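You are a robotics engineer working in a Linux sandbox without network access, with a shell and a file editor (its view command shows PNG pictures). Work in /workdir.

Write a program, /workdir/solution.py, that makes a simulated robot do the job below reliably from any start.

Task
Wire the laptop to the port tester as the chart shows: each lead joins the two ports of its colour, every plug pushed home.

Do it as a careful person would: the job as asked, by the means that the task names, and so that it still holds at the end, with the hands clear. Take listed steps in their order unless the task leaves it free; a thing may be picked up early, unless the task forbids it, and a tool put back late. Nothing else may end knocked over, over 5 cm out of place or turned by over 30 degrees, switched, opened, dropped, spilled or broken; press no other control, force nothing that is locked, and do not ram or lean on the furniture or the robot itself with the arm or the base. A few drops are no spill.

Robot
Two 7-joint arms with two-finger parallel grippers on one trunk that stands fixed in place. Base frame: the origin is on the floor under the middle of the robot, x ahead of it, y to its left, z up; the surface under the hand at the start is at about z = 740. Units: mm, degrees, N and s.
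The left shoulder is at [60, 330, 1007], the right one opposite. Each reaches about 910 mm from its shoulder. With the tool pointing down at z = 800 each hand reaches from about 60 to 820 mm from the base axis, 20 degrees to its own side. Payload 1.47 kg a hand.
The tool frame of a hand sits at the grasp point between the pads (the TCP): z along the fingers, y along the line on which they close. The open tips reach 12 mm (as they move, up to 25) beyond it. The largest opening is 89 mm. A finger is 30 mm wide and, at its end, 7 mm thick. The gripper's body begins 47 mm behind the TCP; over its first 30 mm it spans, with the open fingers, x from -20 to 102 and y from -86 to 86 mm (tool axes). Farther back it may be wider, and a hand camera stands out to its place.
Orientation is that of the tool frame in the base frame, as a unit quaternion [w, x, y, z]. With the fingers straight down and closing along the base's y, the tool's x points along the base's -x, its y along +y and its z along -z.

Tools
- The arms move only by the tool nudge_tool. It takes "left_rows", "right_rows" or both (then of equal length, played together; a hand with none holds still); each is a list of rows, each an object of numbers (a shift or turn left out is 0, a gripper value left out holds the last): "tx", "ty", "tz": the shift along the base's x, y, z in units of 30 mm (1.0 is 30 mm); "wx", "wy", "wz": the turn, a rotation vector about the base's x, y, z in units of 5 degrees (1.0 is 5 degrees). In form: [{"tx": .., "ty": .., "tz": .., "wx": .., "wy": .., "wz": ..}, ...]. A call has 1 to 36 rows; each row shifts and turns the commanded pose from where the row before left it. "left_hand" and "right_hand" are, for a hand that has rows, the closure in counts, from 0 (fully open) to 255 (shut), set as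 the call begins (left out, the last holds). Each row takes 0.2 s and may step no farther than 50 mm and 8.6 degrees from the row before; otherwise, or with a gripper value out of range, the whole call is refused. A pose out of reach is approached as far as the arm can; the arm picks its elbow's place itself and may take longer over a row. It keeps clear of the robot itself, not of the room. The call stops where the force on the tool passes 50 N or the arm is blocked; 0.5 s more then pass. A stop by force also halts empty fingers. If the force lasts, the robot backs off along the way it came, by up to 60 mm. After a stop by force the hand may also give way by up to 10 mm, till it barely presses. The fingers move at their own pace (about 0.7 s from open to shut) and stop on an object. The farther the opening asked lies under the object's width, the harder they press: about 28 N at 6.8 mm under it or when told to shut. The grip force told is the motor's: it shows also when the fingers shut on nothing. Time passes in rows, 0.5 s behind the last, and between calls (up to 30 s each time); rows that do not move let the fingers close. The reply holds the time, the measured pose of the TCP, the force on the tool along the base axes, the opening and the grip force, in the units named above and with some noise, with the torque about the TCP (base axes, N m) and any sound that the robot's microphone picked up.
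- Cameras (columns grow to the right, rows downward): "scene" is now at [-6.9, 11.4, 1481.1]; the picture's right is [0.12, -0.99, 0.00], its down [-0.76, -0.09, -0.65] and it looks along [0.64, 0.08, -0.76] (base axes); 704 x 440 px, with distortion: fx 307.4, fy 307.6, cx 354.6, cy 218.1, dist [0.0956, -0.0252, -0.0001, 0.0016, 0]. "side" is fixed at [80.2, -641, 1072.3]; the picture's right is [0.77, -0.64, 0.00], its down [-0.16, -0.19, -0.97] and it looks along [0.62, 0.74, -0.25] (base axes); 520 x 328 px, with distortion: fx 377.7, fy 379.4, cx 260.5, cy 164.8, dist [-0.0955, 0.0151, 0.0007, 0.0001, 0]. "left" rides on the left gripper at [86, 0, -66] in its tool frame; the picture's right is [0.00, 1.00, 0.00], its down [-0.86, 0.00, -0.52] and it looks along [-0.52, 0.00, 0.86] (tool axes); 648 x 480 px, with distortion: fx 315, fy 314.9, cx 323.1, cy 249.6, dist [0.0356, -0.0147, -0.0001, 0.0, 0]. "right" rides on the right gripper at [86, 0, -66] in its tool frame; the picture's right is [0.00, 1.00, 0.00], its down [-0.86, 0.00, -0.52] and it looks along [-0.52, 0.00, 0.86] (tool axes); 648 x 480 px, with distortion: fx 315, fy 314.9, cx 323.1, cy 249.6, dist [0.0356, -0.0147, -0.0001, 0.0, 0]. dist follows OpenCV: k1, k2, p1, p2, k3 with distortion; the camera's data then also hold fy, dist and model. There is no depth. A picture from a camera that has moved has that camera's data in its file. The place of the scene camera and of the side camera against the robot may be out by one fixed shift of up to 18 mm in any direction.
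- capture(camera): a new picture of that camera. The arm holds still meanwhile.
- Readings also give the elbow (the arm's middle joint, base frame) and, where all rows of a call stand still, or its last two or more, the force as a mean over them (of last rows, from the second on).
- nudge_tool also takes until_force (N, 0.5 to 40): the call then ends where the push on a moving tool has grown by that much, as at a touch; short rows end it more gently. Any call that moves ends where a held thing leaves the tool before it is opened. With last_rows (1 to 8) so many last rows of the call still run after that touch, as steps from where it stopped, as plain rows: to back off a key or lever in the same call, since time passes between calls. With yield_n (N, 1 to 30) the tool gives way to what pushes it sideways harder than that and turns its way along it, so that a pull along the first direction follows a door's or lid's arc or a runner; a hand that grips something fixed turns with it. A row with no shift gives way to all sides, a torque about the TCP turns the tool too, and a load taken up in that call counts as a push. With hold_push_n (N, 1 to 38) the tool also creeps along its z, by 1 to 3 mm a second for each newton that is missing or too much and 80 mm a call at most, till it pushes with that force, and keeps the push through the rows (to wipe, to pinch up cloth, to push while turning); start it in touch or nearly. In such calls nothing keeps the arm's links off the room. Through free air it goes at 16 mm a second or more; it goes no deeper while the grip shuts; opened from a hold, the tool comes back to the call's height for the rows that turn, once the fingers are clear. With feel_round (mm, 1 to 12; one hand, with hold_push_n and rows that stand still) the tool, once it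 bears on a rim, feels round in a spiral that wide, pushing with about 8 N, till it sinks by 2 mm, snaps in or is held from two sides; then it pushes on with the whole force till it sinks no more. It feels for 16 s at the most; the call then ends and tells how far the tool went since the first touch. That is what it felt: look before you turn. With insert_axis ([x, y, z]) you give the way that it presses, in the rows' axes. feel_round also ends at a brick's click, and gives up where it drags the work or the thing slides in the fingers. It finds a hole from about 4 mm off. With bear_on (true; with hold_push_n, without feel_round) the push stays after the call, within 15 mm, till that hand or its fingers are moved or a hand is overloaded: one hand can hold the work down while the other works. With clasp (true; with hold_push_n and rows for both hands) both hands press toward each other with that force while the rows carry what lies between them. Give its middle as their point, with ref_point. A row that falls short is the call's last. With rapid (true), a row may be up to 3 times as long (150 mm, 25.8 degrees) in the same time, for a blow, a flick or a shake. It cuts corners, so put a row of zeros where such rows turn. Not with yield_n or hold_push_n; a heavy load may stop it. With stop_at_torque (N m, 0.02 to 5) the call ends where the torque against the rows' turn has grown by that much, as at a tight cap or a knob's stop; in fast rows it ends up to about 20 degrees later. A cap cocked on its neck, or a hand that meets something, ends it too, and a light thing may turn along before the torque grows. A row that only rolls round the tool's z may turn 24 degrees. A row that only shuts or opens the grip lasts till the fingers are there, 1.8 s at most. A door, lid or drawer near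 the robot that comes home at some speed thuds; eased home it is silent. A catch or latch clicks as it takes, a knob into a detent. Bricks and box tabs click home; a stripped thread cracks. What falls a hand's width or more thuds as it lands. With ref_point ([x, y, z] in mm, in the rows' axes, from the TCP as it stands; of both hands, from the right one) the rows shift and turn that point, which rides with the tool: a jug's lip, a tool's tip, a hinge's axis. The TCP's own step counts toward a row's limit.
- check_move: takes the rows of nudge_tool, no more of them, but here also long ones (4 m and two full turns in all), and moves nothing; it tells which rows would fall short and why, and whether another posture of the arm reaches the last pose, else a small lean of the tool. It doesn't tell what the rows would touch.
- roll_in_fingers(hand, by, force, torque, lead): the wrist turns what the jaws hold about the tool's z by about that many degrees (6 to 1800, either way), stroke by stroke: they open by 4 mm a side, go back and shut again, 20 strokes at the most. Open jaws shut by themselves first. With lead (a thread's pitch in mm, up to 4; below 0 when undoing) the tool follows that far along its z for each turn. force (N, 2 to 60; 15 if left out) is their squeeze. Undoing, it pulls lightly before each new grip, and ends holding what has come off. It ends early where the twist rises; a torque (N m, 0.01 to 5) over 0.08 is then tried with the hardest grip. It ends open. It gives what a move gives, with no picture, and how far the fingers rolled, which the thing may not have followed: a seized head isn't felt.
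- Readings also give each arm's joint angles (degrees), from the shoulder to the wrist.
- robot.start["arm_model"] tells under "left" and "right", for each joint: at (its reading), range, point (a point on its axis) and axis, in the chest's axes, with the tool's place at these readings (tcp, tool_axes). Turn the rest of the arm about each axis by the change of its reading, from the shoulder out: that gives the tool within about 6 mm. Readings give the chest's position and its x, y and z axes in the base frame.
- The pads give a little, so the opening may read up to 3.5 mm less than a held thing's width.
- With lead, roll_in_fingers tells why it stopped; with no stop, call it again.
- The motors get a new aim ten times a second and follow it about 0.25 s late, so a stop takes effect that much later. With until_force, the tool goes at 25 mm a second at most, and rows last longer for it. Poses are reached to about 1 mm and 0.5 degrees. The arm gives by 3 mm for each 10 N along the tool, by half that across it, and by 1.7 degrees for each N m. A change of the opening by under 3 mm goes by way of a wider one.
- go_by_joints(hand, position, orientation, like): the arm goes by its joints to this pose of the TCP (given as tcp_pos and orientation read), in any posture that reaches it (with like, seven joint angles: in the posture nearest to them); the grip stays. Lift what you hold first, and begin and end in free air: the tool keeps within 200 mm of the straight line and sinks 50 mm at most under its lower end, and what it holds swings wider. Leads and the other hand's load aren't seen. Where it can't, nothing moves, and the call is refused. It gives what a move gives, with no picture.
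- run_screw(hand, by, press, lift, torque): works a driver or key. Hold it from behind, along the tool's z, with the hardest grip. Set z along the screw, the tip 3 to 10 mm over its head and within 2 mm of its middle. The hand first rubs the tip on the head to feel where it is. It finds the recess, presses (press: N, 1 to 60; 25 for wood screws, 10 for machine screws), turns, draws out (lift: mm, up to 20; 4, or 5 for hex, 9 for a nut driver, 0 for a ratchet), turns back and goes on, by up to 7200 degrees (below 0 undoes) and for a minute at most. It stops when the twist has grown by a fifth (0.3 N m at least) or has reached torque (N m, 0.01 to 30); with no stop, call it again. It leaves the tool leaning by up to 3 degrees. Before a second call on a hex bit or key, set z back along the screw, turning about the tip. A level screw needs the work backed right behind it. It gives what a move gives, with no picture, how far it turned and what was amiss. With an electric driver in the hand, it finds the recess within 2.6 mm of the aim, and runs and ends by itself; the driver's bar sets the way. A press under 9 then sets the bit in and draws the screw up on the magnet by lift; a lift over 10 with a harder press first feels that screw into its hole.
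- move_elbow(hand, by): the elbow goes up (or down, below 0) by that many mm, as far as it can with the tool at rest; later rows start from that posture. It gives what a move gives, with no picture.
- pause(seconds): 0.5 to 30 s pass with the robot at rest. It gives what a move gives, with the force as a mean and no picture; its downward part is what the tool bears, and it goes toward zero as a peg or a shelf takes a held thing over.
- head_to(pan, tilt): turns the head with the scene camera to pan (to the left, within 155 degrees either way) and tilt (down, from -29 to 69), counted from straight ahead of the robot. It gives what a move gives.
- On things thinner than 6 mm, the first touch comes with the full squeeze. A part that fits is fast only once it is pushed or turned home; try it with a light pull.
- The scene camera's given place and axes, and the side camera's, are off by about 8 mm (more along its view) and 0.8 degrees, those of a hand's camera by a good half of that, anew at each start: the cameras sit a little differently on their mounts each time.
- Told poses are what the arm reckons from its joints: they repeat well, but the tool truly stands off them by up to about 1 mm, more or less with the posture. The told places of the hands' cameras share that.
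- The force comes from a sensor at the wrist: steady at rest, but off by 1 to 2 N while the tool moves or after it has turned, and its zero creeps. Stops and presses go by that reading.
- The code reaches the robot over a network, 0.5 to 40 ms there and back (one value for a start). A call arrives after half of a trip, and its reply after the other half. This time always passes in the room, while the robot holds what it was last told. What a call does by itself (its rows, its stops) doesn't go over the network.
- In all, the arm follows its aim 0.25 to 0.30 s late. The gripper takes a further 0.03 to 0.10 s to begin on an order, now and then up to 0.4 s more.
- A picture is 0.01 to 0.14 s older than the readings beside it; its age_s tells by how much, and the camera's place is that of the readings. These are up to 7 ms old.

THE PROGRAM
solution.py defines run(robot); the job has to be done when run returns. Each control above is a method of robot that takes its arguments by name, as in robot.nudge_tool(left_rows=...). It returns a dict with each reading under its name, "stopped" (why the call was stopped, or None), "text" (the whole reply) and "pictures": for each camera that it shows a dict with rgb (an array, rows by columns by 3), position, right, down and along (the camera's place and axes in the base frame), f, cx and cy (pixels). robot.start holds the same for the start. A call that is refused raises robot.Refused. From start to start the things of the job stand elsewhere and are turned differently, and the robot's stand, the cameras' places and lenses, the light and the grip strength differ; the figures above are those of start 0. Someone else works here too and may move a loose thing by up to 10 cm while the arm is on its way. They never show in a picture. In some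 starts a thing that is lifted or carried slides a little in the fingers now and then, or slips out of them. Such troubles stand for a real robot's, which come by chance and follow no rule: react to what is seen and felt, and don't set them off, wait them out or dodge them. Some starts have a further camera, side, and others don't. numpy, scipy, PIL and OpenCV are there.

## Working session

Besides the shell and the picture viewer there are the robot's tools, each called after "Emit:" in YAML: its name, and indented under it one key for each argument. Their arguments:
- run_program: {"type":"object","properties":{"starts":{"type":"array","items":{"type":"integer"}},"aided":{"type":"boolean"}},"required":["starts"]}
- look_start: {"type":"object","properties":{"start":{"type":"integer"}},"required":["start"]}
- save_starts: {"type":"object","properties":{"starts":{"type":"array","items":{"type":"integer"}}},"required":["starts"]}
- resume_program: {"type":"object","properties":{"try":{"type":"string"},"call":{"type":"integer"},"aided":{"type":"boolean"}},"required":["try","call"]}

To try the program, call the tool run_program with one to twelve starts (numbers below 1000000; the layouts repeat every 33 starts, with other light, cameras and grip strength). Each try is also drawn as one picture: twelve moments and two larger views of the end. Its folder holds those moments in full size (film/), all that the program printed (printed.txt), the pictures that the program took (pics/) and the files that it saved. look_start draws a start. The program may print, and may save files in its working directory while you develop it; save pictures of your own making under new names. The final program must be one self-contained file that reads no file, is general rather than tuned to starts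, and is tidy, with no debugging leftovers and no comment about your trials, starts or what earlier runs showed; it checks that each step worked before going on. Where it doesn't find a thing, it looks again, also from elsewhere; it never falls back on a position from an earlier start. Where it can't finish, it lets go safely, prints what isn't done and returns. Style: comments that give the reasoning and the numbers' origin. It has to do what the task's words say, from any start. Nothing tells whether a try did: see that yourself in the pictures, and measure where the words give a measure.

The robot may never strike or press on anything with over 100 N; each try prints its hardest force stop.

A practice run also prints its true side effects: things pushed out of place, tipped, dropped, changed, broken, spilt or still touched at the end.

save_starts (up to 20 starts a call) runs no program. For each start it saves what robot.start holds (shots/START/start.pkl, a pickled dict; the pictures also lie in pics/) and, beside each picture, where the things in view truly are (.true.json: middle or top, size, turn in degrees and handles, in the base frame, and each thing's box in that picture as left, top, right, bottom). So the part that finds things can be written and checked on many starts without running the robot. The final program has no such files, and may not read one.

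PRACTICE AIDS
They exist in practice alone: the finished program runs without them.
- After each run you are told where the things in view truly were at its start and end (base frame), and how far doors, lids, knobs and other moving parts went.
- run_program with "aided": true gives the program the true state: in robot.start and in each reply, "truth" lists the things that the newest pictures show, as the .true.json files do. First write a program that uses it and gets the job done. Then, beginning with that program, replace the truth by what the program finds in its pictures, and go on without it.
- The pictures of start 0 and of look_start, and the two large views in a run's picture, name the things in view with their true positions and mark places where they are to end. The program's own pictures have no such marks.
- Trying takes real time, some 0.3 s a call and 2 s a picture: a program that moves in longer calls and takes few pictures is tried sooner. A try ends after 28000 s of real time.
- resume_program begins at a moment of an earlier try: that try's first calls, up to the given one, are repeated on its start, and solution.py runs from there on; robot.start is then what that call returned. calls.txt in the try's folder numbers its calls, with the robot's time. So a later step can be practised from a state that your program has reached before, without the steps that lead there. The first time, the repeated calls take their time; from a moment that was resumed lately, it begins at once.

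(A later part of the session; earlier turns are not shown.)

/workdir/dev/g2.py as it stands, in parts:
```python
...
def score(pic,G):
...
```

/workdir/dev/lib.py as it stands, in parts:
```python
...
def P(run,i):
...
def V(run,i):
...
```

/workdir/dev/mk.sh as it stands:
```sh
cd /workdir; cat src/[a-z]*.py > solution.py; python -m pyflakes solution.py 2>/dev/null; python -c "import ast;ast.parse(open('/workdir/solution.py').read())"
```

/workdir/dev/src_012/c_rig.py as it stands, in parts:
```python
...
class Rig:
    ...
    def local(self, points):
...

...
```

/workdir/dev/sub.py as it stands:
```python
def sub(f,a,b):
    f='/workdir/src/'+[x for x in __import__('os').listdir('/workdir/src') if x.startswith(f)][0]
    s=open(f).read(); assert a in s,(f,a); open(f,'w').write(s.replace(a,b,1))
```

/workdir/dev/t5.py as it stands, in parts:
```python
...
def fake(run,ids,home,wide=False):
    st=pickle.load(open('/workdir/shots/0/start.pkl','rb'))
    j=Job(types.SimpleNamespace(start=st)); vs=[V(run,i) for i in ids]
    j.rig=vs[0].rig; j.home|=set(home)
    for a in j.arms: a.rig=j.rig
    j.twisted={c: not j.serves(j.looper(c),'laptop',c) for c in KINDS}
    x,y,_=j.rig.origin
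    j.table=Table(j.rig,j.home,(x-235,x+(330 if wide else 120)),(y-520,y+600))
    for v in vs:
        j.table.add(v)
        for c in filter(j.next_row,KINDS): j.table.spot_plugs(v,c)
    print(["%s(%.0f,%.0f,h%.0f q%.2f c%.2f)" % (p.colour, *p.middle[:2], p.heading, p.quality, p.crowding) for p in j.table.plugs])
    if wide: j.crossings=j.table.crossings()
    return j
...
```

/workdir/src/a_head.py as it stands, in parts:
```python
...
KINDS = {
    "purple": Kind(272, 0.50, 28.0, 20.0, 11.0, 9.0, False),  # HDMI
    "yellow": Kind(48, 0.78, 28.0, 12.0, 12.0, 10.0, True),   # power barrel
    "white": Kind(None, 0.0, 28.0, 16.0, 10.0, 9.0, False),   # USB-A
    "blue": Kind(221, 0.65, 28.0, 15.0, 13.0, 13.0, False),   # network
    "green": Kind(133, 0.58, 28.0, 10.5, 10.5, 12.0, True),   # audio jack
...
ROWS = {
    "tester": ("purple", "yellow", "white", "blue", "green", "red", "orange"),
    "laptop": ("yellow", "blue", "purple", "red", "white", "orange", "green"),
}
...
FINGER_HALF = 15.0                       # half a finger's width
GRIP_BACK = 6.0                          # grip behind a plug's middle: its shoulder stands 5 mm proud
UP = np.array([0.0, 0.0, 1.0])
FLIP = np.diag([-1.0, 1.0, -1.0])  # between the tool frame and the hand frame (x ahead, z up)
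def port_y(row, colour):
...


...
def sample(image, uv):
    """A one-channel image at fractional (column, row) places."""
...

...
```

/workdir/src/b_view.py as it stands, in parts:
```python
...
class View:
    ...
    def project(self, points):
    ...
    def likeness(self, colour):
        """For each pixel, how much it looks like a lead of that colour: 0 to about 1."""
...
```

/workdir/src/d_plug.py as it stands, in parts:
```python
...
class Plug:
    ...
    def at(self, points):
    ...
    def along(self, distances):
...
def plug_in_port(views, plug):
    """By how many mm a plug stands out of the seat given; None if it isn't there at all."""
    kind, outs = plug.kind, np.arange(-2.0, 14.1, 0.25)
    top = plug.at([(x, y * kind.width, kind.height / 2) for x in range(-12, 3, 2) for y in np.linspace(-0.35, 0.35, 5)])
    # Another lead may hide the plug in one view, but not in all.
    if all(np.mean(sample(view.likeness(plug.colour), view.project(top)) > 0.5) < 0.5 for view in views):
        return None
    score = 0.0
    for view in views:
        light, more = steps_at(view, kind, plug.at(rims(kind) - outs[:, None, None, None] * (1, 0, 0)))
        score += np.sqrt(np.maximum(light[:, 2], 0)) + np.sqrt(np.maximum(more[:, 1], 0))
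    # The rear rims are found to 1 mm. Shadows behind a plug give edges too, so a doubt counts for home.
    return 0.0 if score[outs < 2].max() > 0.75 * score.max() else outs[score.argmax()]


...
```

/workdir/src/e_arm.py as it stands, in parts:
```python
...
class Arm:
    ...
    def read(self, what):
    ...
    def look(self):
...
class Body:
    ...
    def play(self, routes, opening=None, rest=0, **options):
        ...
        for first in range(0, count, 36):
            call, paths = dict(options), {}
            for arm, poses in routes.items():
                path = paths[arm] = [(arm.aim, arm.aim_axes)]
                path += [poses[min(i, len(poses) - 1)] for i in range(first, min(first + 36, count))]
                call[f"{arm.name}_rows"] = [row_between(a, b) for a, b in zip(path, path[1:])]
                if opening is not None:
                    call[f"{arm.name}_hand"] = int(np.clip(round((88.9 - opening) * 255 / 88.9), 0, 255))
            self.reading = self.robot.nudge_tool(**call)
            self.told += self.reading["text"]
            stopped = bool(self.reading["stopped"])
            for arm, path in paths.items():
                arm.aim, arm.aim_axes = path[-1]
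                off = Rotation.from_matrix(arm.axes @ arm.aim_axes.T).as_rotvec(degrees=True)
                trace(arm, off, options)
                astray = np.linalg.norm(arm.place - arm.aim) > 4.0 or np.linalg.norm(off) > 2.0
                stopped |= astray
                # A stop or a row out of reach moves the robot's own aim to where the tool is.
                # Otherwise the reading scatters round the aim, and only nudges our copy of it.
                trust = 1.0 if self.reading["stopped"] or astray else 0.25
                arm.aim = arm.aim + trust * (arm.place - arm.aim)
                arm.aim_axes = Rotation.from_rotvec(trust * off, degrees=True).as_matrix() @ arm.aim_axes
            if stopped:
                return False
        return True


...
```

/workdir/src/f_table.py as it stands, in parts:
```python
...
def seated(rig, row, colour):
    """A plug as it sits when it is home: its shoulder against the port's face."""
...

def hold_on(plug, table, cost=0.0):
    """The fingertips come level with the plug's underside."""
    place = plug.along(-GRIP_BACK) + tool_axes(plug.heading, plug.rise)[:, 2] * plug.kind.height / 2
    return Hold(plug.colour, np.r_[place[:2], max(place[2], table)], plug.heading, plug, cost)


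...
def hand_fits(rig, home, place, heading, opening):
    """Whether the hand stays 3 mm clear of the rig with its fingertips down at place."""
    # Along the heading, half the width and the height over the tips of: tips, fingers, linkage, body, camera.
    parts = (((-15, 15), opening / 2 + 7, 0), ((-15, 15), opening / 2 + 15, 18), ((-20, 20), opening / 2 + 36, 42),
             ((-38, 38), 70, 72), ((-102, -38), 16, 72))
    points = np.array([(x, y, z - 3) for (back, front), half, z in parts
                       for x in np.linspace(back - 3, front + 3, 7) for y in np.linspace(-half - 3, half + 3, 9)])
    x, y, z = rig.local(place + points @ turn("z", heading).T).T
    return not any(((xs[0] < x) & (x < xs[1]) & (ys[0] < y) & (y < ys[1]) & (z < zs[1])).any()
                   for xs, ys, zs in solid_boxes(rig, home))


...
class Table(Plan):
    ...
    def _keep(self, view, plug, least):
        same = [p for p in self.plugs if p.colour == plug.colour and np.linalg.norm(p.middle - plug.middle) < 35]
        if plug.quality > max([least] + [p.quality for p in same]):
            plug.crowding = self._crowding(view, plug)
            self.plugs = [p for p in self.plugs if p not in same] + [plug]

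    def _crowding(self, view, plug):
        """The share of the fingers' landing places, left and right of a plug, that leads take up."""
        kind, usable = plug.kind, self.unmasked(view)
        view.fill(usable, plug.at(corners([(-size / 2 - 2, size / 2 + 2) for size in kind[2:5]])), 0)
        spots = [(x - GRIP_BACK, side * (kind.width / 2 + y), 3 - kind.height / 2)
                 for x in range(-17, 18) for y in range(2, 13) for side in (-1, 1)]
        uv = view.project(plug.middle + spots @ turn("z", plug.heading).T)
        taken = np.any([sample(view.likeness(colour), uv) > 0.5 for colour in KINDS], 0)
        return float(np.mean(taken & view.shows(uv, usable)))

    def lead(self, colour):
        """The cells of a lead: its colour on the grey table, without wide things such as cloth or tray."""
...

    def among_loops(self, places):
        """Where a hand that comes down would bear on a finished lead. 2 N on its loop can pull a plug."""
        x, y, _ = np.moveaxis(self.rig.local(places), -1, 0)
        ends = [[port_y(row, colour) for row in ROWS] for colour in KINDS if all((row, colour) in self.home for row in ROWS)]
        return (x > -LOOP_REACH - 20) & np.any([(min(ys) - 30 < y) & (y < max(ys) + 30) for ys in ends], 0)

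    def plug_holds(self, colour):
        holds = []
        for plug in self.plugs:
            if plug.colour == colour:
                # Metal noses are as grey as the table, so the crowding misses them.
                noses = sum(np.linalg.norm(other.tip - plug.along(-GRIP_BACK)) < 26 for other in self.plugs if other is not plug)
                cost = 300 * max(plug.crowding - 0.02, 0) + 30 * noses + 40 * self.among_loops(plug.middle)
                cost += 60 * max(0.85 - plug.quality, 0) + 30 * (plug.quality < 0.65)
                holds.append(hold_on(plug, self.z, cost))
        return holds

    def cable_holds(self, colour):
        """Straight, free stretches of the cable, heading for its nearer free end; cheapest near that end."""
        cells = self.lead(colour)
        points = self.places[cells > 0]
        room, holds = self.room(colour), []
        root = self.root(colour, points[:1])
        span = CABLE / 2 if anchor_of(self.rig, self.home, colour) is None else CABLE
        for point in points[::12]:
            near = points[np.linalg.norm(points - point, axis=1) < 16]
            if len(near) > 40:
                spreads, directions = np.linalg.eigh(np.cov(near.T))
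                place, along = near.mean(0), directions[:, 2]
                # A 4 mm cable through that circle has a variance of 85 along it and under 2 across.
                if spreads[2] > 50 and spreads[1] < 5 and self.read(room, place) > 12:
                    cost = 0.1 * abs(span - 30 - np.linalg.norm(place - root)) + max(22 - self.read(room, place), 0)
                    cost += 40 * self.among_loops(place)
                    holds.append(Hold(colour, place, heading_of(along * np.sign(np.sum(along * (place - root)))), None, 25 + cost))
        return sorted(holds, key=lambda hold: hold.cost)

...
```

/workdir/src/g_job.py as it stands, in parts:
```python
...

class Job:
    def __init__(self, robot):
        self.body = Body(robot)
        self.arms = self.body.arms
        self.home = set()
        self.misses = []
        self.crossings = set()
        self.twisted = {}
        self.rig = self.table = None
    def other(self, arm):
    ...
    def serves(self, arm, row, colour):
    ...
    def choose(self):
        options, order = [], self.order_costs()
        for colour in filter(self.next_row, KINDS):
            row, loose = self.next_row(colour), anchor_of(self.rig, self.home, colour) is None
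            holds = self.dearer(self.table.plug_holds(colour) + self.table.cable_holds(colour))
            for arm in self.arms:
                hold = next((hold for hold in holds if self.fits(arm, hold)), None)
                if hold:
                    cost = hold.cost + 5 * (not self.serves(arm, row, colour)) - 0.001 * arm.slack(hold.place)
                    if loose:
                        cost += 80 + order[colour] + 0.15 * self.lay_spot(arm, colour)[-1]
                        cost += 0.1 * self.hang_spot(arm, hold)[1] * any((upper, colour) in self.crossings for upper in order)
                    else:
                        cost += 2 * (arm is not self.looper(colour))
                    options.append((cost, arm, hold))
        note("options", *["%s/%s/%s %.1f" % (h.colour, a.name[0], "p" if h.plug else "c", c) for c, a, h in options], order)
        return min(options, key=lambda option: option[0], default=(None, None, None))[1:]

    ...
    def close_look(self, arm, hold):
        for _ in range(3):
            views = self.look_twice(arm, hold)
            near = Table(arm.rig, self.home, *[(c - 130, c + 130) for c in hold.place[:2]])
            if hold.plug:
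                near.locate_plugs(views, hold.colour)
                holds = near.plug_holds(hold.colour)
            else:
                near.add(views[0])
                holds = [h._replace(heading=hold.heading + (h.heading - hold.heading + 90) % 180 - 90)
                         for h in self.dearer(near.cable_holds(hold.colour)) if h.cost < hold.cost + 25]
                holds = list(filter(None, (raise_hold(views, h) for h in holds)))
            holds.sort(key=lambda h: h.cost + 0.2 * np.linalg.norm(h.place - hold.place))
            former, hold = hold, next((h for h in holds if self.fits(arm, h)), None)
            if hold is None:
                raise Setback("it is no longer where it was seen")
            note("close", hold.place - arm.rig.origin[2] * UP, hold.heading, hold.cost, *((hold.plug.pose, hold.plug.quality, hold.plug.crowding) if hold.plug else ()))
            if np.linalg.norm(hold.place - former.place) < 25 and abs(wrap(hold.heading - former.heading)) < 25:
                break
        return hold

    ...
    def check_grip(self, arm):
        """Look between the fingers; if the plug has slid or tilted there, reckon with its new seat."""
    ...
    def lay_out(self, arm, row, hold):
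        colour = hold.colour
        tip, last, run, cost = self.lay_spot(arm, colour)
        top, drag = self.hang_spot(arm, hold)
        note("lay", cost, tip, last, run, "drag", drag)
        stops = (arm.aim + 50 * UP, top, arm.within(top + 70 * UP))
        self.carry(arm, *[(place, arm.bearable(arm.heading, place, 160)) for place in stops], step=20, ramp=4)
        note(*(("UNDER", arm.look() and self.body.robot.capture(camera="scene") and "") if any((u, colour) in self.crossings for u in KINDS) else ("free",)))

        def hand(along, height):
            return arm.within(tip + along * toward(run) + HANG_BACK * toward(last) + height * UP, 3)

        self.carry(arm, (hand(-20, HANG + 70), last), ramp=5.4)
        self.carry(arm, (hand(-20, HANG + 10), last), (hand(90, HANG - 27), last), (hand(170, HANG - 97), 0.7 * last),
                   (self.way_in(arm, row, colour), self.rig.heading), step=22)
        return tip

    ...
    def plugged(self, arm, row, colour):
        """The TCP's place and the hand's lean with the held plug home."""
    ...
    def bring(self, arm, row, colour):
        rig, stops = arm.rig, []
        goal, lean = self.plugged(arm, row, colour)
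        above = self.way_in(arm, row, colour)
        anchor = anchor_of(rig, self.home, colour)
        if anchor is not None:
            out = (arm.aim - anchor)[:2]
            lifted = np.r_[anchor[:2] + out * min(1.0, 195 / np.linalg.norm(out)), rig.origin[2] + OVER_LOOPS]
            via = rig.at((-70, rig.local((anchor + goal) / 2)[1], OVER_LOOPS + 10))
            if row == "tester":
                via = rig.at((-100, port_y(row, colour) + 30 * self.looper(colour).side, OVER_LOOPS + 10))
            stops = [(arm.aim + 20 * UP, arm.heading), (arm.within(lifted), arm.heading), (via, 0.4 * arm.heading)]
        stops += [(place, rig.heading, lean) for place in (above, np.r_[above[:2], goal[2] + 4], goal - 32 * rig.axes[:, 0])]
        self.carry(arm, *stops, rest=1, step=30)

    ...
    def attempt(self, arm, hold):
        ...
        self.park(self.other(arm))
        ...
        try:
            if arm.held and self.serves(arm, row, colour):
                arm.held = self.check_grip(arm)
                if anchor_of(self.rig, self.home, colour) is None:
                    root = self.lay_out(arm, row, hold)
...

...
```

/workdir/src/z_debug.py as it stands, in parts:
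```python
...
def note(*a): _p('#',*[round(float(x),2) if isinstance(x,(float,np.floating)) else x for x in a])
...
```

View /workdir/view/a.png

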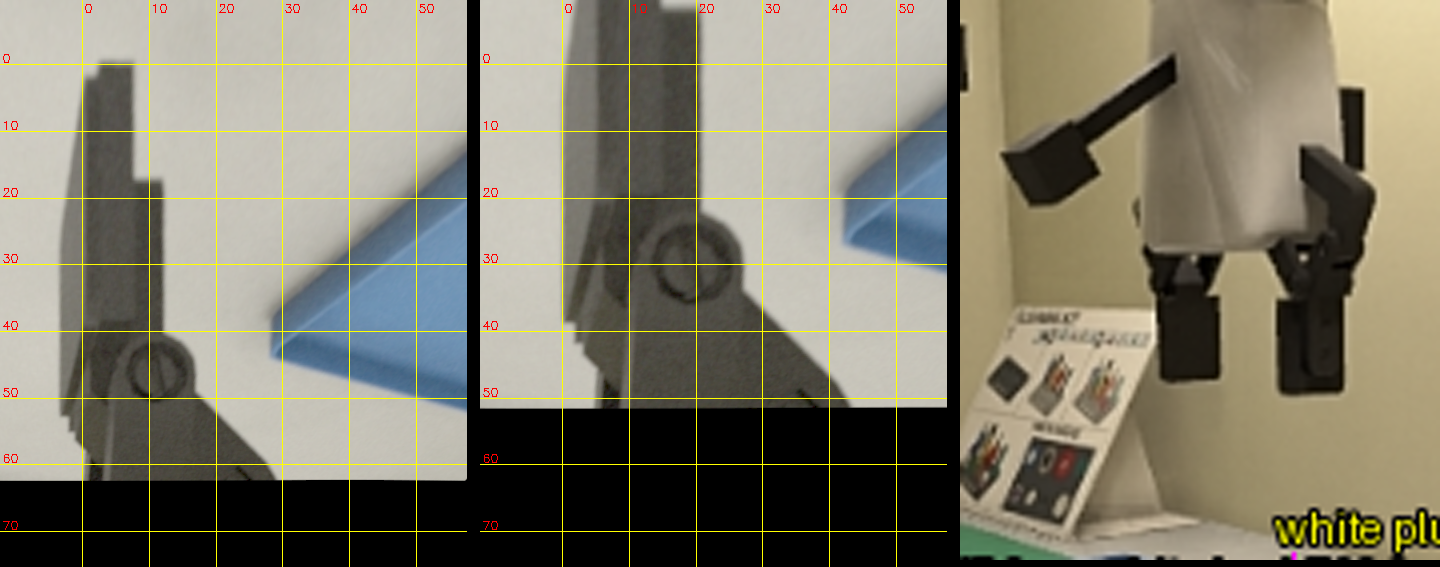

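```bash
cd /workdir && cat > /tmp/e.py <<'E'
exec(open('/workdir/dev/sub.py').read())
sub('f','''    parts = (((-15, 15), opening / 2 + 7, 0), ((-15, 15), opening / 2 + 15, 18), ((-20, 20), opening / 2 + 36, 42),
             ((-38, 38), 70, 72), ((-102, -38), 16, 72))''','''    parts = (((-15, 15), opening / 2 + 7, 0), ((-15, 15), opening / 2 + 15, 17), ((-17, 17), opening / 2 + 25, 40),
             ((-20, 20), opening / 2 + 45, 55), ((-38, 38), 70, 72), ((-102, -38), 16, 72))''')
sub('f','tips, fingers, linkage, body','tips, fingers, joints, links, body')
sub('f','''def hold_on(plug, table, cost=0.0):
    """The fingertips come level with the plug's underside."""
    place = plug.along(-GRIP_BACK)''','''def hold_on(plug, table, cost=0.0, grip=GRIP):
    """The fingertips come level with the plug's underside."""
    place = plug.along(grip)''')
sub('a','''GRIP_BACK = 6.0                          # grip behind a plug's middle: its shoulder stands 5 mm proud
''','''GRIP = -6.0                              # along a plug from its middle: its shoulder stands 5 mm proud
NOSE_GRIP = 13.0                         # by its front half, good only for drawing it out of a corner
''')
sub('f','''plug.crowding = self._crowding(view, plug)''','''plug.crowding = {grip: self._crowding(view, plug, grip) for grip in (GRIP, NOSE_GRIP)}''')
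sub('f','def _crowding(self, view, plug):','def _crowding(self, view, plug, grip):')
sub('f','(x - GRIP_BACK,','(x + grip,')
a=open('/workdir/src/f_table.py').read()
i,j=a.index('    def plug_holds('),a.index('    def cable_holds(')
a=a[:i]+'''    def plug_holds(self, colour):
        holds = []
        for plug in (plug for plug in self.plugs if plug.colour == colour):
            for grip, crowding in plug.crowding.items():
                # Metal noses are as grey as the table, so the crowding misses them.
                noses = sum(np.linalg.norm(other.tip - plug.along(grip)) < 26 for other in self.plugs if other is not plug)
                cost = 300 * max(crowding - 0.02, 0) + 30 * noses + 40 * self.among_loops(plug.along(grip))
                cost += 60 * max(0.85 - plug.quality, 0) + 30 * (plug.quality < 0.65) + 18 * (grip == NOSE_GRIP)
                holds.append(hold_on(plug, self.z, cost, grip))
        return holds

'''+a[j:]
open('/workdir/src/f_table.py','w').write(a)
sub('g','p.quality, p.crowding)','p.quality, p.crowding[GRIP])')
sub('g','hold.plug.quality, hold.plug.crowding)','hold.plug.quality, hold.plug.crowding[GRIP])')
sub('g','''            if arm.held and self.serves(arm, row, colour):
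                arm.held = self.check_grip(arm)
''','''            if sits_well(arm.held) and self.serves(arm, row, colour):
''')
sub('g','''            goal, lean = self.plugged(arm, row, colour)
            if abs(arm.held.rise + lean) > 12 or arm.held.along(kind.length / 2)[0] < FINGER_HALF:
                break
''','''            if not sits_well(arm.held):
                break
            goal, lean = self.plugged(arm, row, colour)
''')
sub('g','''class Job:''','''def sits_well(held):
    """Whether a plug in the fingers can go home: shoulder free, and no more askew than the hand can make up for."""
    return held is not None and -32 < held.rise < 17 and held.along(held.kind.length / 2)[0] > FINGER_HALF


class Job:''')
sub('e','''            self.reading = self.robot.nudge_tool(**call)
''','''            forces = {arm: np.array(arm.read("contact_force")) for arm in routes}
            self.reading = self.robot.nudge_tool(**call)
''')
sub('e','''                astray = np.linalg.norm(arm.place - arm.aim) > 4.0 or np.linalg.norm(off) > 2.0
''','''                lag = arm.place - arm.aim
                astray = np.linalg.norm(lag) > 4.0 or np.linalg.norm(off) > 2.0
                pressing = (arm.read("contact_force") - forces[arm]) @ lag > 7 * np.linalg.norm(lag)
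''')
sub('e','''                # Otherwise the reading scatters round the aim, and only nudges our copy of it.
                trust = 1.0 if self.reading["stopped"] or astray else 0.25
                arm.aim = arm.aim + trust * (arm.place - arm.aim)''','''                # A tool that presses on something lags behind its aim, which stays.
                # Otherwise the reading scatters round the aim, and only nudges our copy of it.
                trust = 1.0 if self.reading["stopped"] else 0.0 if pressing else 1.0 if astray else 0.25
                arm.aim = arm.aim + trust * lag''')
sub('d','''    # The rear rims are found to 1 mm. Shadows behind a plug give edges too, so a doubt counts for home.
    return 0.0 if score[outs < 2].max() > 0.75 * score.max() else outs[score.argmax()]''','''    # The rear rims are found to 1 mm. The cone and shadows give edges too, so bare metal has to show as well.
    nose = plug.at([(kind.length / 2 - 0.5, y, 1.5) for y in (-1, 0, 1)])
    bare = any(sample(view.likeness(plug.colour), view.project(nose)).mean() < 0.5 for view in views)
    return outs[score.argmax()] if bare and score[outs < 2].max() < 0.75 * score.max() else 0.0''')
E
python /tmp/e.py; sed -i 's/p.crowding)/p.crowding[GRIP])/' dev/t5.py; sh dev/mk.sh; cat > /tmp/a.py <<'E'
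__name__='x'
exec(open('/workdir/dev/t5.py').read())
for run,n in(('016_start21',98),('016_start32',104)):
    home=set(map(tuple,P(run,n)['state']['home']))
    j=fake(run,range(n-3,n+1),home,True); a,h=j.choose(); print(h)
vs=[V('016_start24',i) for i in (111,112,113)]
p=seated(vs[1].rig,'tester','green'); print(plug_in_port(vs,p),[sample(v.likeness('green'),v.project(p.at([(13.5,y,1.5) for y in(-1,0,1)]))) for v in vs])
E
python /tmp/a.py | cut -c1-200
```

```text
['purple(872,144,h10 q0.97 c0.00)', 'purple(575,92,h190 q1.00 c0.00)']
  # cover {('red', 'white'): 128, ('white', 'red'): 13, ('orange', 'red'): 65, ('red', 'orange'): 2}
  # options purple/l/p 82.4 purple/r/p 88.5 {'purple': 0.0}
Hold(colour='purple', place=array([580.45,  92.54, 740.3 ]), heading=np.float64(189.85070391502802), plug=<x.Plug object at 0x7f4ab2093250>, cost=np.int64(0))
['green(577,51,h206 q1.00 c0.05)', 'green(859,161,h14 q1.00 c0.00)']
  # cover {('yellow', 'purple'): 33, ('blue', 'purple'): 9, ('purple', 'yellow'): 30, ('blue', 'white'): 22, ('white', 'blue'): 15, ('orange', 'red'): 95, ('red', 'orange'): 1}
  # options {'green': 0.0}
None
0.0 [array([0.94, 0.95, 1.16], dtype=float32), array([1.09, 1.07, 1.07], dtype=float32), array([1.05, 0.89, 0.8 ], dtype=float32)]
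```

```bash
cd /workdir && cat > /tmp/e.py <<'E'
exec(open('/workdir/dev/sub.py').read())
sub('f','''    def among_loops(self, places):
        """Where a hand that comes down would bear on a finished lead. 2 N on its loop can pull a plug."""
        x, y, _ = np.moveaxis(self.rig.local(places), -1, 0)
        ends = [[port_y(row, colour) for row in ROWS] for colour in KINDS if all((row, colour) in self.home for row in ROWS)]
''','''    def among_loops(self, places, colours=None):
        """Where a hand would bear on the loops of these leads (else, the finished ones). That can pull a plug."""
        x, y, _ = np.moveaxis(self.rig.local(places), -1, 0)
        colours = colours or [colour for colour in KINDS if all((row, colour) in self.home for row in ROWS)]
        ends = [[port_y(row, colour) for row in ROWS] for colour in colours]
''')
sub('g','''                        cost += 0.1 * self.hang_spot''','''                        cost -= 25 * self.table.among_loops(hold.place, KINDS)
                        cost += 0.1 * self.hang_spot''')
sub('g','''        note(*(("UNDER", arm.look() and self.body.robot.capture(camera="scene") and "") if any((u, colour) in self.crossings for u in KINDS) else ("free",)))
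''','')
E
python /tmp/e.py; sh dev/mk.sh; cat > /tmp/a.py <<'E'
__name__='x'
exec(open('/workdir/dev/t5.py').read())
for run,n in(('016_start21',18),('016_start32',18)):
    j=fake(run,range(n-3,n+1),set(),True); a,h=j.choose()
E
python /tmp/a.py | grep options | cut -c1-200
```

```text
  # options purple/l/p 87.9 purple/r/p 83.6 yellow/r/p 112.4 white/l/p 104.0 blue/l/p 87.1 green/l/p 86.7 green/r/p 81.6 red/r/p 122.6 orange/r/p 108.2 {'purple': 3.0, 'yellow': 9.0, 'white': 11.0, 'b
  # options purple/l/p 93.4 purple/r/p 102.8 yellow/r/p 94.5 white/l/p 100.5 blue/l/p 86.5 green/l/c 128.9 red/r/p 117.2 orange/l/p 114.0 orange/r/p 108.2 {'purple': 11.0, 'yellow': 9.0, 'white': 11.0
```

Emit:
run_program:
  starts: [65,54,33,34,39,41,43,44,46,47]
  aided: true

```text
start 65: the program ran to its end; ended at 816 s after 415 calls; force stops 0; side effects: none; picture: runs/017_start65/film.png
truly, at the start (base frame, mm): yellow lead middle [760.0, -351.0, 747.0]; yellow plug middle [908.0, -383.0, 746.0], turned -102.0 degrees; yellow plug middle [612.0, -346.0, 746.0], turned -83.0 degrees; blue lead middle [755.0, 282.0, 743.0]; blue plug middle [901.0, 239.0, 746.0], turned -100.0 degrees; blue plug middle [613.0, 341.0, 746.0], turned -115.0 degrees; purple lead middle [636.0, 105.0, 743.0]; purple plug middle [784.0, 136.0, 745.0], turned -77.0 degrees; purple plug middle [488.0, 69.0, 745.0], turned -76.0 degrees; red lead middle [684.0, -387.0, 743.0]; red plug middle [831.0, -349.0, 745.0], turned -72.0 degrees; red plug middle [535.0, -411.0, 745.0], turned -82.0 degrees; white lead middle [630.0, 284.0, 743.0]; white plug middle [775.0, 239.0, 745.0], turned -106.0 degrees; white plug middle [488.0, 336.0, 745.0], turned -111.0 degrees; orange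 lead middle [599.0, -294.0, 743.0]
truly, at the end (base frame, mm): yellow lead middle [566.0, 17.0, 766.0]; yellow plug middle [597.0, -28.0, 766.0], turned -89.0 degrees; yellow plug middle [677.0, 36.0, 806.0], turned 90.0 degrees; blue lead middle [581.0, -40.0, 772.0]; blue plug middle [598.0, -111.0, 766.0], turned -91.0 degrees; blue plug middle [678.0, -6.0, 806.0], turned 90.0 degrees; purple lead middle [566.0, -24.0, 767.0]; purple plug middle [676.0, -48.0, 807.0], turned -90.0 degrees; purple plug middle [596.0, 15.0, 766.0], turned 90.0 degrees; red lead middle [576.0, -152.0, 774.0]; red plug middle [676.0, -90.0, 806.0], turned -90.0 degrees; red plug middle [596.0, -195.0, 766.0], turned 90.0 degrees; white lead middle [566.0, -114.0, 770.0]; white plug middle [676.0, -132.0, 807.0], turned -90.0 degrees; white plug middle [596.0, -69.0, 766.0], turned 90.0 degrees; orange lead middle [563.0, -210.0, 782.0]
14 home {}

start 54: the program ran to its end; ended at 758 s after 379 calls; force stops 0; side effects: none; picture: runs/017_start54/film.png
truly, at the start (base frame, mm): yellow lead middle [679.0, -395.0, 743.0]; yellow plug middle [830.0, -393.0, 746.0], turned -93.0 degrees; yellow plug middle [531.0, -422.0, 746.0], turned -73.0 degrees; blue lead middle [696.0, 317.0, 743.0]; blue plug middle [849.0, 320.0, 746.0], turned -88.0 degrees; blue plug middle [542.0, 310.0, 746.0], turned -88.0 degrees; purple lead middle [723.0, 119.0, 743.0]; purple plug middle [873.0, 143.0, 745.0], turned -80.0 degrees; purple plug middle [574.0, 91.0, 745.0], turned -80.0 degrees; red lead middle [728.0, -462.0, 743.0]; red plug middle [875.0, -499.0, 745.0], turned -104.0 degrees; red plug middle [581.0, -426.0, 745.0], turned -104.0 degrees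; white lead middle [702.0, 239.0, 743.0]; white plug middle [853.0, 223.0, 745.0], turned -97.0 degrees; white plug middle [552.0, 258.0, 745.0], turned -97.0 degrees; orange lead middle [608.0, -356.0, 743.0]
truly, at the end (base frame, mm): yellow lead middle [566.0, 13.0, 768.0]; yellow plug middle [597.0, -27.0, 766.0], turned -89.0 degrees; yellow plug middle [677.0, 36.0, 806.0], turned 90.0 degrees; blue lead middle [575.0, -40.0, 773.0]; blue plug middle [598.0, -111.0, 766.0], turned -91.0 degrees; blue plug middle [678.0, -6.0, 806.0], turned 90.0 degrees; purple lead middle [564.0, -26.0, 767.0]; purple plug middle [676.0, -48.0, 806.0], turned -90.0 degrees; purple plug middle [596.0, 15.0, 766.0], turned 90.0 degrees; red lead middle [569.0, -142.0, 784.0]; red plug middle [676.0, -90.0, 806.0], turned -90.0 degrees; red plug middle [596.0, -195.0, 766.0], turned 90.0 degrees; white lead middle [566.0, -113.0, 769.0]; white plug middle [676.0, -132.0, 807.0], turned -90.0 degrees; white plug middle [596.0, -69.0, 766.0], turned 90.0 degrees; orange lead middle [567.0, -222.0, 795.0]
14 home {}

start 33: the program ran to its end; ended at 816 s after 419 calls; force stops 0; side effects: none; picture: runs/017_start33/film.png
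truly, at the start (base frame, mm): yellow lead middle [595.0, -233.0, 744.0]; yellow plug middle [744.0, -203.0, 747.0], turned -78.0 degrees; yellow plug middle [446.0, -263.0, 746.0], turned -79.0 degrees; blue lead middle [728.0, 453.0, 744.0]; blue plug middle [879.0, 422.0, 746.0], turned -101.0 degrees; blue plug middle [578.0, 482.0, 746.0], turned -101.0 degrees; purple lead middle [605.0, 290.0, 743.0]; purple plug middle [752.0, 256.0, 745.0], turned -102.0 degrees; purple plug middle [456.0, 320.0, 745.0], turned -102.0 degrees; red lead middle [685.0, -280.0, 744.0]; red plug middle [821.0, -215.0, 746.0], turned -64.0 degrees; red plug middle [549.0, -346.0, 745.0], turned -64.0 degrees; white lead middle [729.0, 427.0, 743.0]; white plug middle [869.0, 485.0, 745.0], turned -68.0 degrees; white plug middle [588.0, 373.0, 745.0], turned -68.0 degrees; orange lead middle [685.0, -211.0, 742.0]
truly, at the end (base frame, mm): yellow lead middle [564.0, 168.0, 769.0]; yellow plug middle [597.0, 123.0, 766.0], turned -89.0 degrees; yellow plug middle [676.0, 186.0, 807.0], turned 91.0 degrees; blue lead middle [566.0, 100.0, 769.0]; blue plug middle [599.0, 39.0, 766.0], turned -90.0 degrees; blue plug middle [678.0, 144.0, 806.0], turned 90.0 degrees; purple lead middle [569.0, 152.0, 797.0]; purple plug middle [676.0, 102.0, 806.0], turned -90.0 degrees; purple plug middle [596.0, 165.0, 766.0], turned 90.0 degrees; red lead middle [567.0, 28.0, 774.0]; red plug middle [676.0, 60.0, 806.0], turned -90.0 degrees; red plug middle [596.0, -45.0, 766.0], turned 90.0 degrees; white lead middle [564.0, 34.0, 769.0]; white plug middle [676.0, 18.0, 806.0], turned -90.0 degrees; white plug middle [596.0, 81.0, 765.0], turned 90.0 degrees; orange lead middle [567.0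, -72.0, 792.0]
14 home {}

start 34: the program ran to its end; ended at 862 s after 480 calls; force stops 0; side effects: none; picture: runs/017_start34/film.png
truly, at the start (base frame, mm): yellow lead middle [715.0, -351.0, 743.0]; yellow plug middle [866.0, -337.0, 746.0], turned -84.0 degrees; yellow plug middle [564.0, -366.0, 746.0], turned -84.0 degrees; blue lead middle [759.0, 322.0, 743.0]; blue plug middle [913.0, 319.0, 746.0], turned -90.0 degrees; blue plug middle [606.0, 322.0, 746.0], turned -90.0 degrees; purple lead middle [607.0, 162.0, 743.0]; purple plug middle [758.0, 147.0, 745.0], turned -95.0 degrees; purple plug middle [456.0, 173.0, 745.0], turned -95.0 degrees; red lead middle [669.0, -477.0, 743.0]; red plug middle [820.0, -467.0, 745.0], turned -86.0 degrees; red plug middle [518.0, -487.0, 745.0], turned -86.0 degrees; white lead middle [679.0, 269.0, 743.0]; white plug middle [830.0, 277.0, 745.0], turned -88.0 degrees; white plug middle [527.0, 264.0, 745.0], turned -88.0 degrees; orange lead middle [595.0, -324.0, 743.0]
truly, at the end (base frame, mm): yellow lead middle [564.0, 19.0, 768.0]; yellow plug middle [597.0, -27.0, 766.0], turned -90.0 degrees; yellow plug middle [677.0, 36.0, 806.0], turned 90.0 degrees; blue lead middle [567.0, -48.0, 767.0]; blue plug middle [598.0, -111.0, 766.0], turned -90.0 degrees; blue plug middle [678.0, -6.0, 806.0], turned 90.0 degrees; purple lead middle [561.0, -26.0, 774.0]; purple plug middle [676.0, -48.0, 807.0], turned -90.0 degrees; purple plug middle [596.0, 15.0, 766.0], turned 90.0 degrees; red lead middle [564.0, -145.0, 792.0]; red plug middle [676.0, -90.0, 806.0], turned -90.0 degrees; red plug middle [596.0, -195.0, 766.0], turned 90.0 degrees; white lead middle [566.0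, -113.0, 770.0]; white plug middle [676.0, -132.0, 807.0], turned -90.0 degrees; white plug middle [596.0, -69.0, 766.0], turned 90.0 degrees; orange lead middle [568.0, -225.0, 794.0]
12 home {}

start 39: the program ran to its end; ended at 782 s after 393 calls; force stops 0; side effects: none; picture: runs/017_start39/film.png
truly, at the start (base frame, mm): yellow lead middle [675.0, -316.0, 743.0]; yellow plug middle [826.0, -306.0, 746.0], turned -86.0 degrees; yellow plug middle [523.0, -325.0, 746.0], turned -86.0 degrees; blue lead middle [723.0, 256.0, 743.0]; blue plug middle [876.0, 251.0, 746.0], turned -91.0 degrees; blue plug middle [569.0, 257.0, 746.0], turned -91.0 degrees; purple lead middle [607.0, 209.0, 743.0]; purple plug middle [757.0, 195.0, 745.0], turned -94.0 degrees; purple plug middle [455.0, 218.0, 745.0], turned -94.0 degrees; red lead middle [605.0, -390.0, 743.0]; red plug middle [757.0, -383.0, 745.0], turned -88.0 degrees; red plug middle [454.0, -396.0, 745.0], turned -88.0 degrees; white lead middle [640.0, 352.0, 743.0]; white plug middle [779.0, 293.0, 745.0], turned -113.0 degrees; white plug middle [501.0, 413.0, 745.0], turned -113.0 degrees; orange lead middle [627.0, -177.0, 743.0]
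truly, at the end (base frame, mm): yellow lead middle [589.0, 73.0, 774.0]; yellow plug middle [596.0, 73.0, 766.0], turned -89.0 degrees; yellow plug middle [677.0, 136.0, 806.0], turned 91.0 degrees; blue lead middle [566.0, 52.0, 767.0]; blue plug middle [598.0, -11.0, 766.0], turned -90.0 degrees; blue plug middle [678.0, 94.0, 806.0], turned 90.0 degrees; purple lead middle [569.0, 102.0, 793.0]; purple plug middle [676.0, 52.0, 806.0], turned -90.0 degrees; purple plug middle [596.0, 115.0, 766.0], turned 90.0 degrees; red lead middle [569.0, -21.0, 770.0]; red plug middle [676.0, 10.0, 806.0], turned -90.0 degrees; red plug middle [596.0, -95.0, 765.0], turned 90.0 degrees; white lead middle [566.0, -16.0, 767.0]; white plug middle [677.0, -32.0, 806.0], turned -90.0 degrees; white plug middle [596.0, 31.0, 766.0], turned 90.0 degrees; orange lead middle [571.0, -100.0, 769.0]
14 home {}

start 41: the program ran to its end; ended at 736 s after 372 calls; force stops 0; side effects: none; picture: runs/017_start41/film.png
truly, at the start (base frame, mm): yellow lead middle [665.0, -205.0, 743.0]; yellow plug middle [816.0, -222.0, 746.0], turned -96.0 degrees; yellow plug middle [514.0, -189.0, 746.0], turned -96.0 degrees; blue lead middle [697.0, 484.0, 743.0]; blue plug middle [850.0, 477.0, 746.0], turned -92.0 degrees; blue plug middle [544.0, 488.0, 746.0], turned -92.0 degrees; purple lead middle [613.0, 287.0, 743.0]; purple plug middle [760.0, 325.0, 745.0], turned -75.0 degrees; purple plug middle [467.0, 246.0, 745.0], turned -75.0 degrees; red lead middle [731.0, -266.0, 743.0]; red plug middle [878.0, -229.0, 745.0], turned -76.0 degrees; red plug middle [585.0, -304.0, 745.0], turned -76.0 degrees; white lead middle [648.0, 429.0, 743.0]; white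 plug middle [799.0, 443.0, 745.0], turned -85.0 degrees; white plug middle [497.0, 418.0, 745.0], turned -85.0 degrees; orange lead middle [616.0, -123.0, 743.0]
truly, at the end (base frame, mm): yellow lead middle [586.0, 176.0, 771.0]; yellow plug middle [597.0, 173.0, 766.0], turned -90.0 degrees; yellow plug middle [677.0, 236.0, 807.0], turned 90.0 degrees; blue lead middle [565.0, 149.0, 770.0]; blue plug middle [598.0, 89.0, 766.0], turned -90.0 degrees; blue plug middle [678.0, 194.0, 806.0], turned 90.0 degrees; purple lead middle [569.0, 202.0, 795.0]; purple plug middle [676.0, 152.0, 807.0], turned -90.0 degrees; purple plug middle [596.0, 215.0, 765.0], turned 90.0 degrees; red lead middle [566.0, 72.0, 773.0]; red plug middle [677.0, 110.0, 806.0], turned -90.0 degrees; red plug middle [596.0, 5.0, 766.0], turned 90.0 degrees; white lead middle [569.0, 121.0, 785.0]; white plug middle [677.0, 68.0, 806.0], turned -90.0 degrees; white plug middle [597.0, 131.0, 766.0], turned 90.0 degrees; orange lead middle [567.0, -22.0, 794.0]
14 home {}

start 43: the program ran to its end; ended at 774 s after 387 calls; force stops 0; side effects: none; picture: runs/017_start43/film.png
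truly, at the start (base frame, mm): yellow lead middle [624.0, -336.0, 743.0]; yellow plug middle [773.0, -310.0, 746.0], turned -81.0 degrees; yellow plug middle [472.0, -351.0, 746.0], turned -88.0 degrees; blue lead middle [625.0, 426.0, 743.0]; blue plug middle [777.0, 443.0, 746.0], turned -81.0 degrees; blue plug middle [472.0, 414.0, 746.0], turned -87.0 degrees; purple lead middle [675.0, 206.0, 743.0]; purple plug middle [826.0, 204.0, 745.0], turned -90.0 degrees; purple plug middle [523.0, 204.0, 745.0], turned -90.0 degrees; red lead middle [722.0, -277.0, 743.0]; red plug middle [868.0, -233.0, 745.0], turned -73.0 degrees; red plug middle [577.0, -319.0, 745.0], turned -75.0 degrees; white lead middle [732.0, 405.0, 743.0]; white plug middle [877.0, 450.0, 745.0], turned -72.0 degrees; white plug middle [586.0, 363.0, 745.0], turned -73.0 degrees; orange lead middle [601.0, -201.0, 743.0]
truly, at the end (base frame, mm): yellow lead middle [587.0, 74.0, 774.0]; yellow plug middle [597.0, 73.0, 766.0], turned -90.0 degrees; yellow plug middle [677.0, 136.0, 806.0], turned 91.0 degrees; blue lead middle [566.0, 52.0, 766.0]; blue plug middle [598.0, -11.0, 766.0], turned -90.0 degrees; blue plug middle [678.0, 94.0, 806.0], turned 90.0 degrees; purple lead middle [569.0, 101.0, 796.0]; purple plug middle [676.0, 52.0, 806.0], turned -90.0 degrees; purple plug middle [596.0, 115.0, 766.0], turned 90.0 degrees; red lead middle [567.0, -22.0, 775.0]; red plug middle [676.0, 10.0, 806.0], turned -90.0 degrees; red plug middle [596.0, -95.0, 766.0], turned 90.0 degrees; white lead middle [566.0, -14.0, 769.0]; white plug middle [676.0, -32.0, 806.0], turned -90.0 degrees; white plug middle [596.0, 31.0, 766.0], turned 90.0 degrees; orange lead middle [568.0,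 -124.0, 793.0]
14 home {}

start 44: the program ran to its end; ended at 812 s after 410 calls; force stops 0; side effects: none; picture: runs/017_start44/film.png
truly, at the start (base frame, mm): yellow lead middle [747.0, -369.0, 743.0]; yellow plug middle [894.0, -334.0, 746.0], turned -77.0 degrees; yellow plug middle [599.0, -404.0, 746.0], turned -77.0 degrees; blue lead middle [608.0, 315.0, 744.0]; blue plug middle [750.0, 255.0, 747.0], turned -118.0 degrees; blue plug middle [461.0, 355.0, 746.0], turned -104.0 degrees; purple lead middle [593.0, 150.0, 743.0]; purple plug middle [744.0, 145.0, 745.0], turned -91.0 degrees; purple plug middle [441.0, 152.0, 745.0], turned -91.0 degrees; red lead middle [678.0, -449.0, 743.0]; red plug middle [829.0, -446.0, 745.0], turned -89.0 degrees; red plug middle [526.0, -453.0, 745.0], turned -89.0 degrees; white lead middle [743.0, 291.0, 743.0]; white plug middle [892.0, 319.0, 745.0], turned -80.0 degrees; white plug middle [594.0, 266.0, 745.0], turned -80.0 degrees; orange lead middle [604.0, -308.0, 743.0]
truly, at the end (base frame, mm): yellow lead middle [565.0, 22.0, 769.0]; yellow plug middle [597.0, -27.0, 766.0], turned -92.0 degrees; yellow plug middle [677.0, 36.0, 806.0], turned -85.0 degrees; blue lead middle [577.0, -39.0, 773.0]; blue plug middle [598.0, -111.0, 766.0], turned -91.0 degrees; blue plug middle [678.0, -6.0, 806.0], turned 90.0 degrees; purple lead middle [565.0, -33.0, 767.0]; purple plug middle [676.0, -48.0, 806.0], turned -90.0 degrees; purple plug middle [596.0, 15.0, 766.0], turned 90.0 degrees; red lead middle [564.0, -138.0, 779.0]; red plug middle [676.0, -90.0, 806.0], turned -90.0 degrees; red plug middle [596.0, -195.0, 766.0], turned 90.0 degrees; white lead middle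 [566.0, -113.0, 769.0]; white plug middle [676.0, -132.0, 806.0], turned -90.0 degrees; white plug middle [596.0, -69.0, 766.0], turned 90.0 degrees; orange lead middle [566.0, -216.0, 786.0]
14 home {}

start 46: the program ran to its end; ended at 813 s after 399 calls; force stops 0; side effects: none; picture: runs/017_start46/film.png
truly, at the start (base frame, mm): yellow lead middle [666.0, -395.0, 746.0]; yellow plug middle [812.0, -366.0, 746.0], turned -92.0 degrees; yellow plug middle [537.0, -469.0, 746.0], turned -55.0 degrees; blue lead middle [711.0, 353.0, 747.0]; blue plug middle [860.0, 315.0, 746.0], turned -102.0 degrees; blue plug middle [560.0, 381.0, 746.0], turned -102.0 degrees; purple lead middle [630.0, 109.0, 743.0]; purple plug middle [781.0, 113.0, 745.0], turned -88.0 degrees; purple plug middle [479.0, 101.0, 745.0], turned -88.0 degrees; red lead middle [592.0, -430.0, 743.0]; red plug middle [743.0, -424.0, 745.0], turned -84.0 degrees; red plug middle [441.0, -442.0, 745.0], turned -83.0 degrees; white lead middle [643.0, 290.0, 743.0]; white plug middle [789.0, 328.0, 745.0], turned -76.0 degrees; white plug middle [495.0, 255.0, 745.0], turned -76.0 degrees; orange lead middle [683.0, -290.0, 743.0]
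truly, at the end (base frame, mm): yellow lead middle [564.0, 18.0, 769.0]; yellow plug middle [596.0, -27.0, 766.0], turned -90.0 degrees; yellow plug middle [676.0, 36.0, 806.0], turned 90.0 degrees; blue lead middle [565.0, -49.0, 778.0]; blue plug middle [598.0, -111.0, 766.0], turned -90.0 degrees; blue plug middle [678.0, -6.0, 806.0], turned 90.0 degrees; purple lead middle [562.0, -28.0, 771.0]; purple plug middle [676.0, -48.0, 806.0], turned -90.0 degrees; purple plug middle [596.0, 15.0, 766.0], turned 90.0 degrees; red lead middle [567.0, -155.0, 794.0]; red plug middle [676.0, -90.0, 807.0], turned -90.0 degrees; red plug middle [595.0, -198.0, 765.0], turned 99.0 degrees; white lead middle [565.0, -116.0, 770.0]; white plug middle [676.0, -132.0, 806.0], turned -90.0 degrees; white plug middle [596.0, -69.0, 766.0], turned 90.0 degrees; orange lead middle [570.0, -211.0, 780.0]
14 home {}

start 47: the program ran to its end; ended at 742 s after 376 calls; force stops 0; side effects: none; picture: runs/017_start47/film.png
truly, at the start (base frame, mm): yellow lead middle [671.0, -343.0, 743.0]; yellow plug middle [822.0, -354.0, 746.0], turned -94.0 degrees; yellow plug middle [520.0, -333.0, 746.0], turned -94.0 degrees; blue lead middle [747.0, 316.0, 744.0]; blue plug middle [893.0, 268.0, 746.0], turned -105.0 degrees; blue plug middle [603.0, 368.0, 746.0], turned -110.0 degrees; purple lead middle [652.0, 204.0, 743.0]; purple plug middle [804.0, 203.0, 745.0], turned -90.0 degrees; purple plug middle [501.0, 202.0, 745.0], turned -90.0 degrees; red lead middle [598.0, -384.0, 743.0]; red plug middle [749.0, -393.0, 745.0], turned -93.0 degrees; red plug middle [447.0, -375.0, 745.0], turned -93.0 degrees; white lead middle [732.0, 336.0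, 743.0]; white plug middle [874.0, 383.0, 745.0], turned -76.0 degrees; white plug middle [585.0, 311.0, 745.0], turned -91.0 degrees; orange lead middle [694.0, -267.0, 743.0]
truly, at the end (base frame, mm): yellow lead middle [588.0, 74.0, 775.0]; yellow plug middle [597.0, 73.0, 767.0], turned -89.0 degrees; yellow plug middle [677.0, 136.0, 806.0], turned 90.0 degrees; blue lead middle [566.0, 51.0, 767.0]; blue plug middle [598.0, -11.0, 766.0], turned -90.0 degrees; blue plug middle [679.0, 94.0, 806.0], turned 90.0 degrees; purple lead middle [569.0, 102.0, 797.0]; purple plug middle [676.0, 52.0, 806.0], turned -90.0 degrees; purple plug middle [596.0, 115.0, 767.0], turned 90.0 degrees; red lead middle [566.0, -23.0, 778.0]; red plug middle [676.0, 10.0, 806.0], turned -90.0 degrees; red plug middle [596.0, -95.0, 766.0], turned 90.0 degrees; white lead middle [564.0, -19.0, 772.0]; white plug middle [676.0, -32.0, 806.0], turned -90.0 degrees; white plug middle [596.0, 31.0, 767.0], turned 90.0 degrees; orange lead middle [564.0, -111.0, 783.0]
14 home {}
```

```bash
cd /workdir; python dev/br.py '017_*' | sed -E 's/ \| ok [lr] [a-z]+ [LT]/./g'
```

```text
== 017_start33

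p34 c86 l yellow L z0.0 r-5/0 q0.89 t0.0 w11.6 lay1 h(1.8,8)MOVED in7 s-2.4...........
p94 c352 l green L z0.8 r-1/0 q1.00 t-0.75 w10.8 SETDOWN..
== 017_start34
..
p28 c87 r yellow L z0.0 r-1/0 q0.98 t0.1 w11.7 SETDOWN
p32 c103 l yellow L z0.0 r-1/0 q0.98 t-0.4 w11.7 lay42 h(1.4,1)MOVED in5 s-1.1.........
p88 c334 l green L CABLE GONE
p95 c348 l green L CABLE GONE
p102 c362 l green L CABLE GONE
p109 c376 l green L CABLE GONE
p116 c391 l green L CABLE GONE
p123 c405 l green L CABLE GONE
p130 c419 l green L CABLE GONE
p137 c433 l green L CABLE GONE
p144 c447 l green L CABLE GONE
p151 c462 l green L CABLE GONE
== 017_start39
......
p48 c177 r yellow L z0.7 r-0/0 q0.98 t-0.47 w12.2 SETDOWN
p52 c193 l yellow L z0.0 r-1/-0 q0.99 t0.1 w11.8 lay15 h(1.4,4)MOVED in6 s-1.4.....
p82 c326 l green L z0.7 r-0/0 q0.98 t-0.82 w10.6 SETDOWN..
== 017_start41

p18 c43 l green L z0.0 r-1/0 q1.00 t0.2 w10.8 lay4 h(1.4,1)MOVED in8 s-0.8......
p53 c197 r red L z0.8 r3/-0 q0.94 t-0.65 w16.0 SETDOWN...
p72 c279 l white T z0.0 r0/-1 q1.00 t0.0 w16.0 lay51 h(1.4,-2)MOVED in4 s-0.3...
== 017_start43
..
p28 c86 l green L z0.8 r-1/0 q0.99 t-1.13 w10.8 SETDOWN....
p52 c189 r yellow L z0.0 r-0/0 q0.93 t0.1 w11.6 SETDOWN........
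== 017_start44
.
p23 c66 r purple L CABLE t-0.8 w2.9 SETDOWN.........
p74 c285 r yellow L z0.3 r1/0 q0.95 t-0.47 w11.7 SETDOWN..
p88 c345 l green L z0.0 r-1/0 q0.99 t0.2 w10.8 SETDOWN..
== 017_start46
.
p23 c66 r green T z0.0 r-1/-0 q1.00 t-0.1 w10.8 h(2.0,1)MOVED in8 s-1.6..
p38 c133 r yellow L z0.1 r-1/0 q0.97 t1.75 w12.0 SETDOWN
p42 c149 l yellow L z0.0 r-1/-0 q0.95 t0.1 w12.0 lay4 h(2.4,5)MOVED in6 s-2.6
p47 c172 r yellow T CABLE t-0.0 w3.6 SETDOWN
p53 c192 r yellow T z0.0 r-1/-0 q0.98 t-0.0 w12.0 h(1.4,3)MOVED in3 s-2.9...
p73 c280 r white L z0.0 r-2/1 q0.91 t-0.2 w15.9 h(1.6,0)MOVED in5 s-1.5....
== 017_start47
..........
p68 c264 r yellow L z0.0 r-1/0 q0.98 t0.2 w12.0 SETDOWN....
== 017_start54
............
p78 c313 r yellow L z0.0 r-0/0 q0.95 t-0.1 w12.0 SETDOWN..
== 017_start65
..
p28 c89 r yellow L z0.0 r-0/0 q0.95 t0.0 w12.0 SETDOWN.......
p67 c261 l purple L z0.8 r-0/-1 q0.98 t-1.03 w20.0 SETDOWN...
p86 c346 r green L CABLE t0.2 w2.8 SETDOWN..
```

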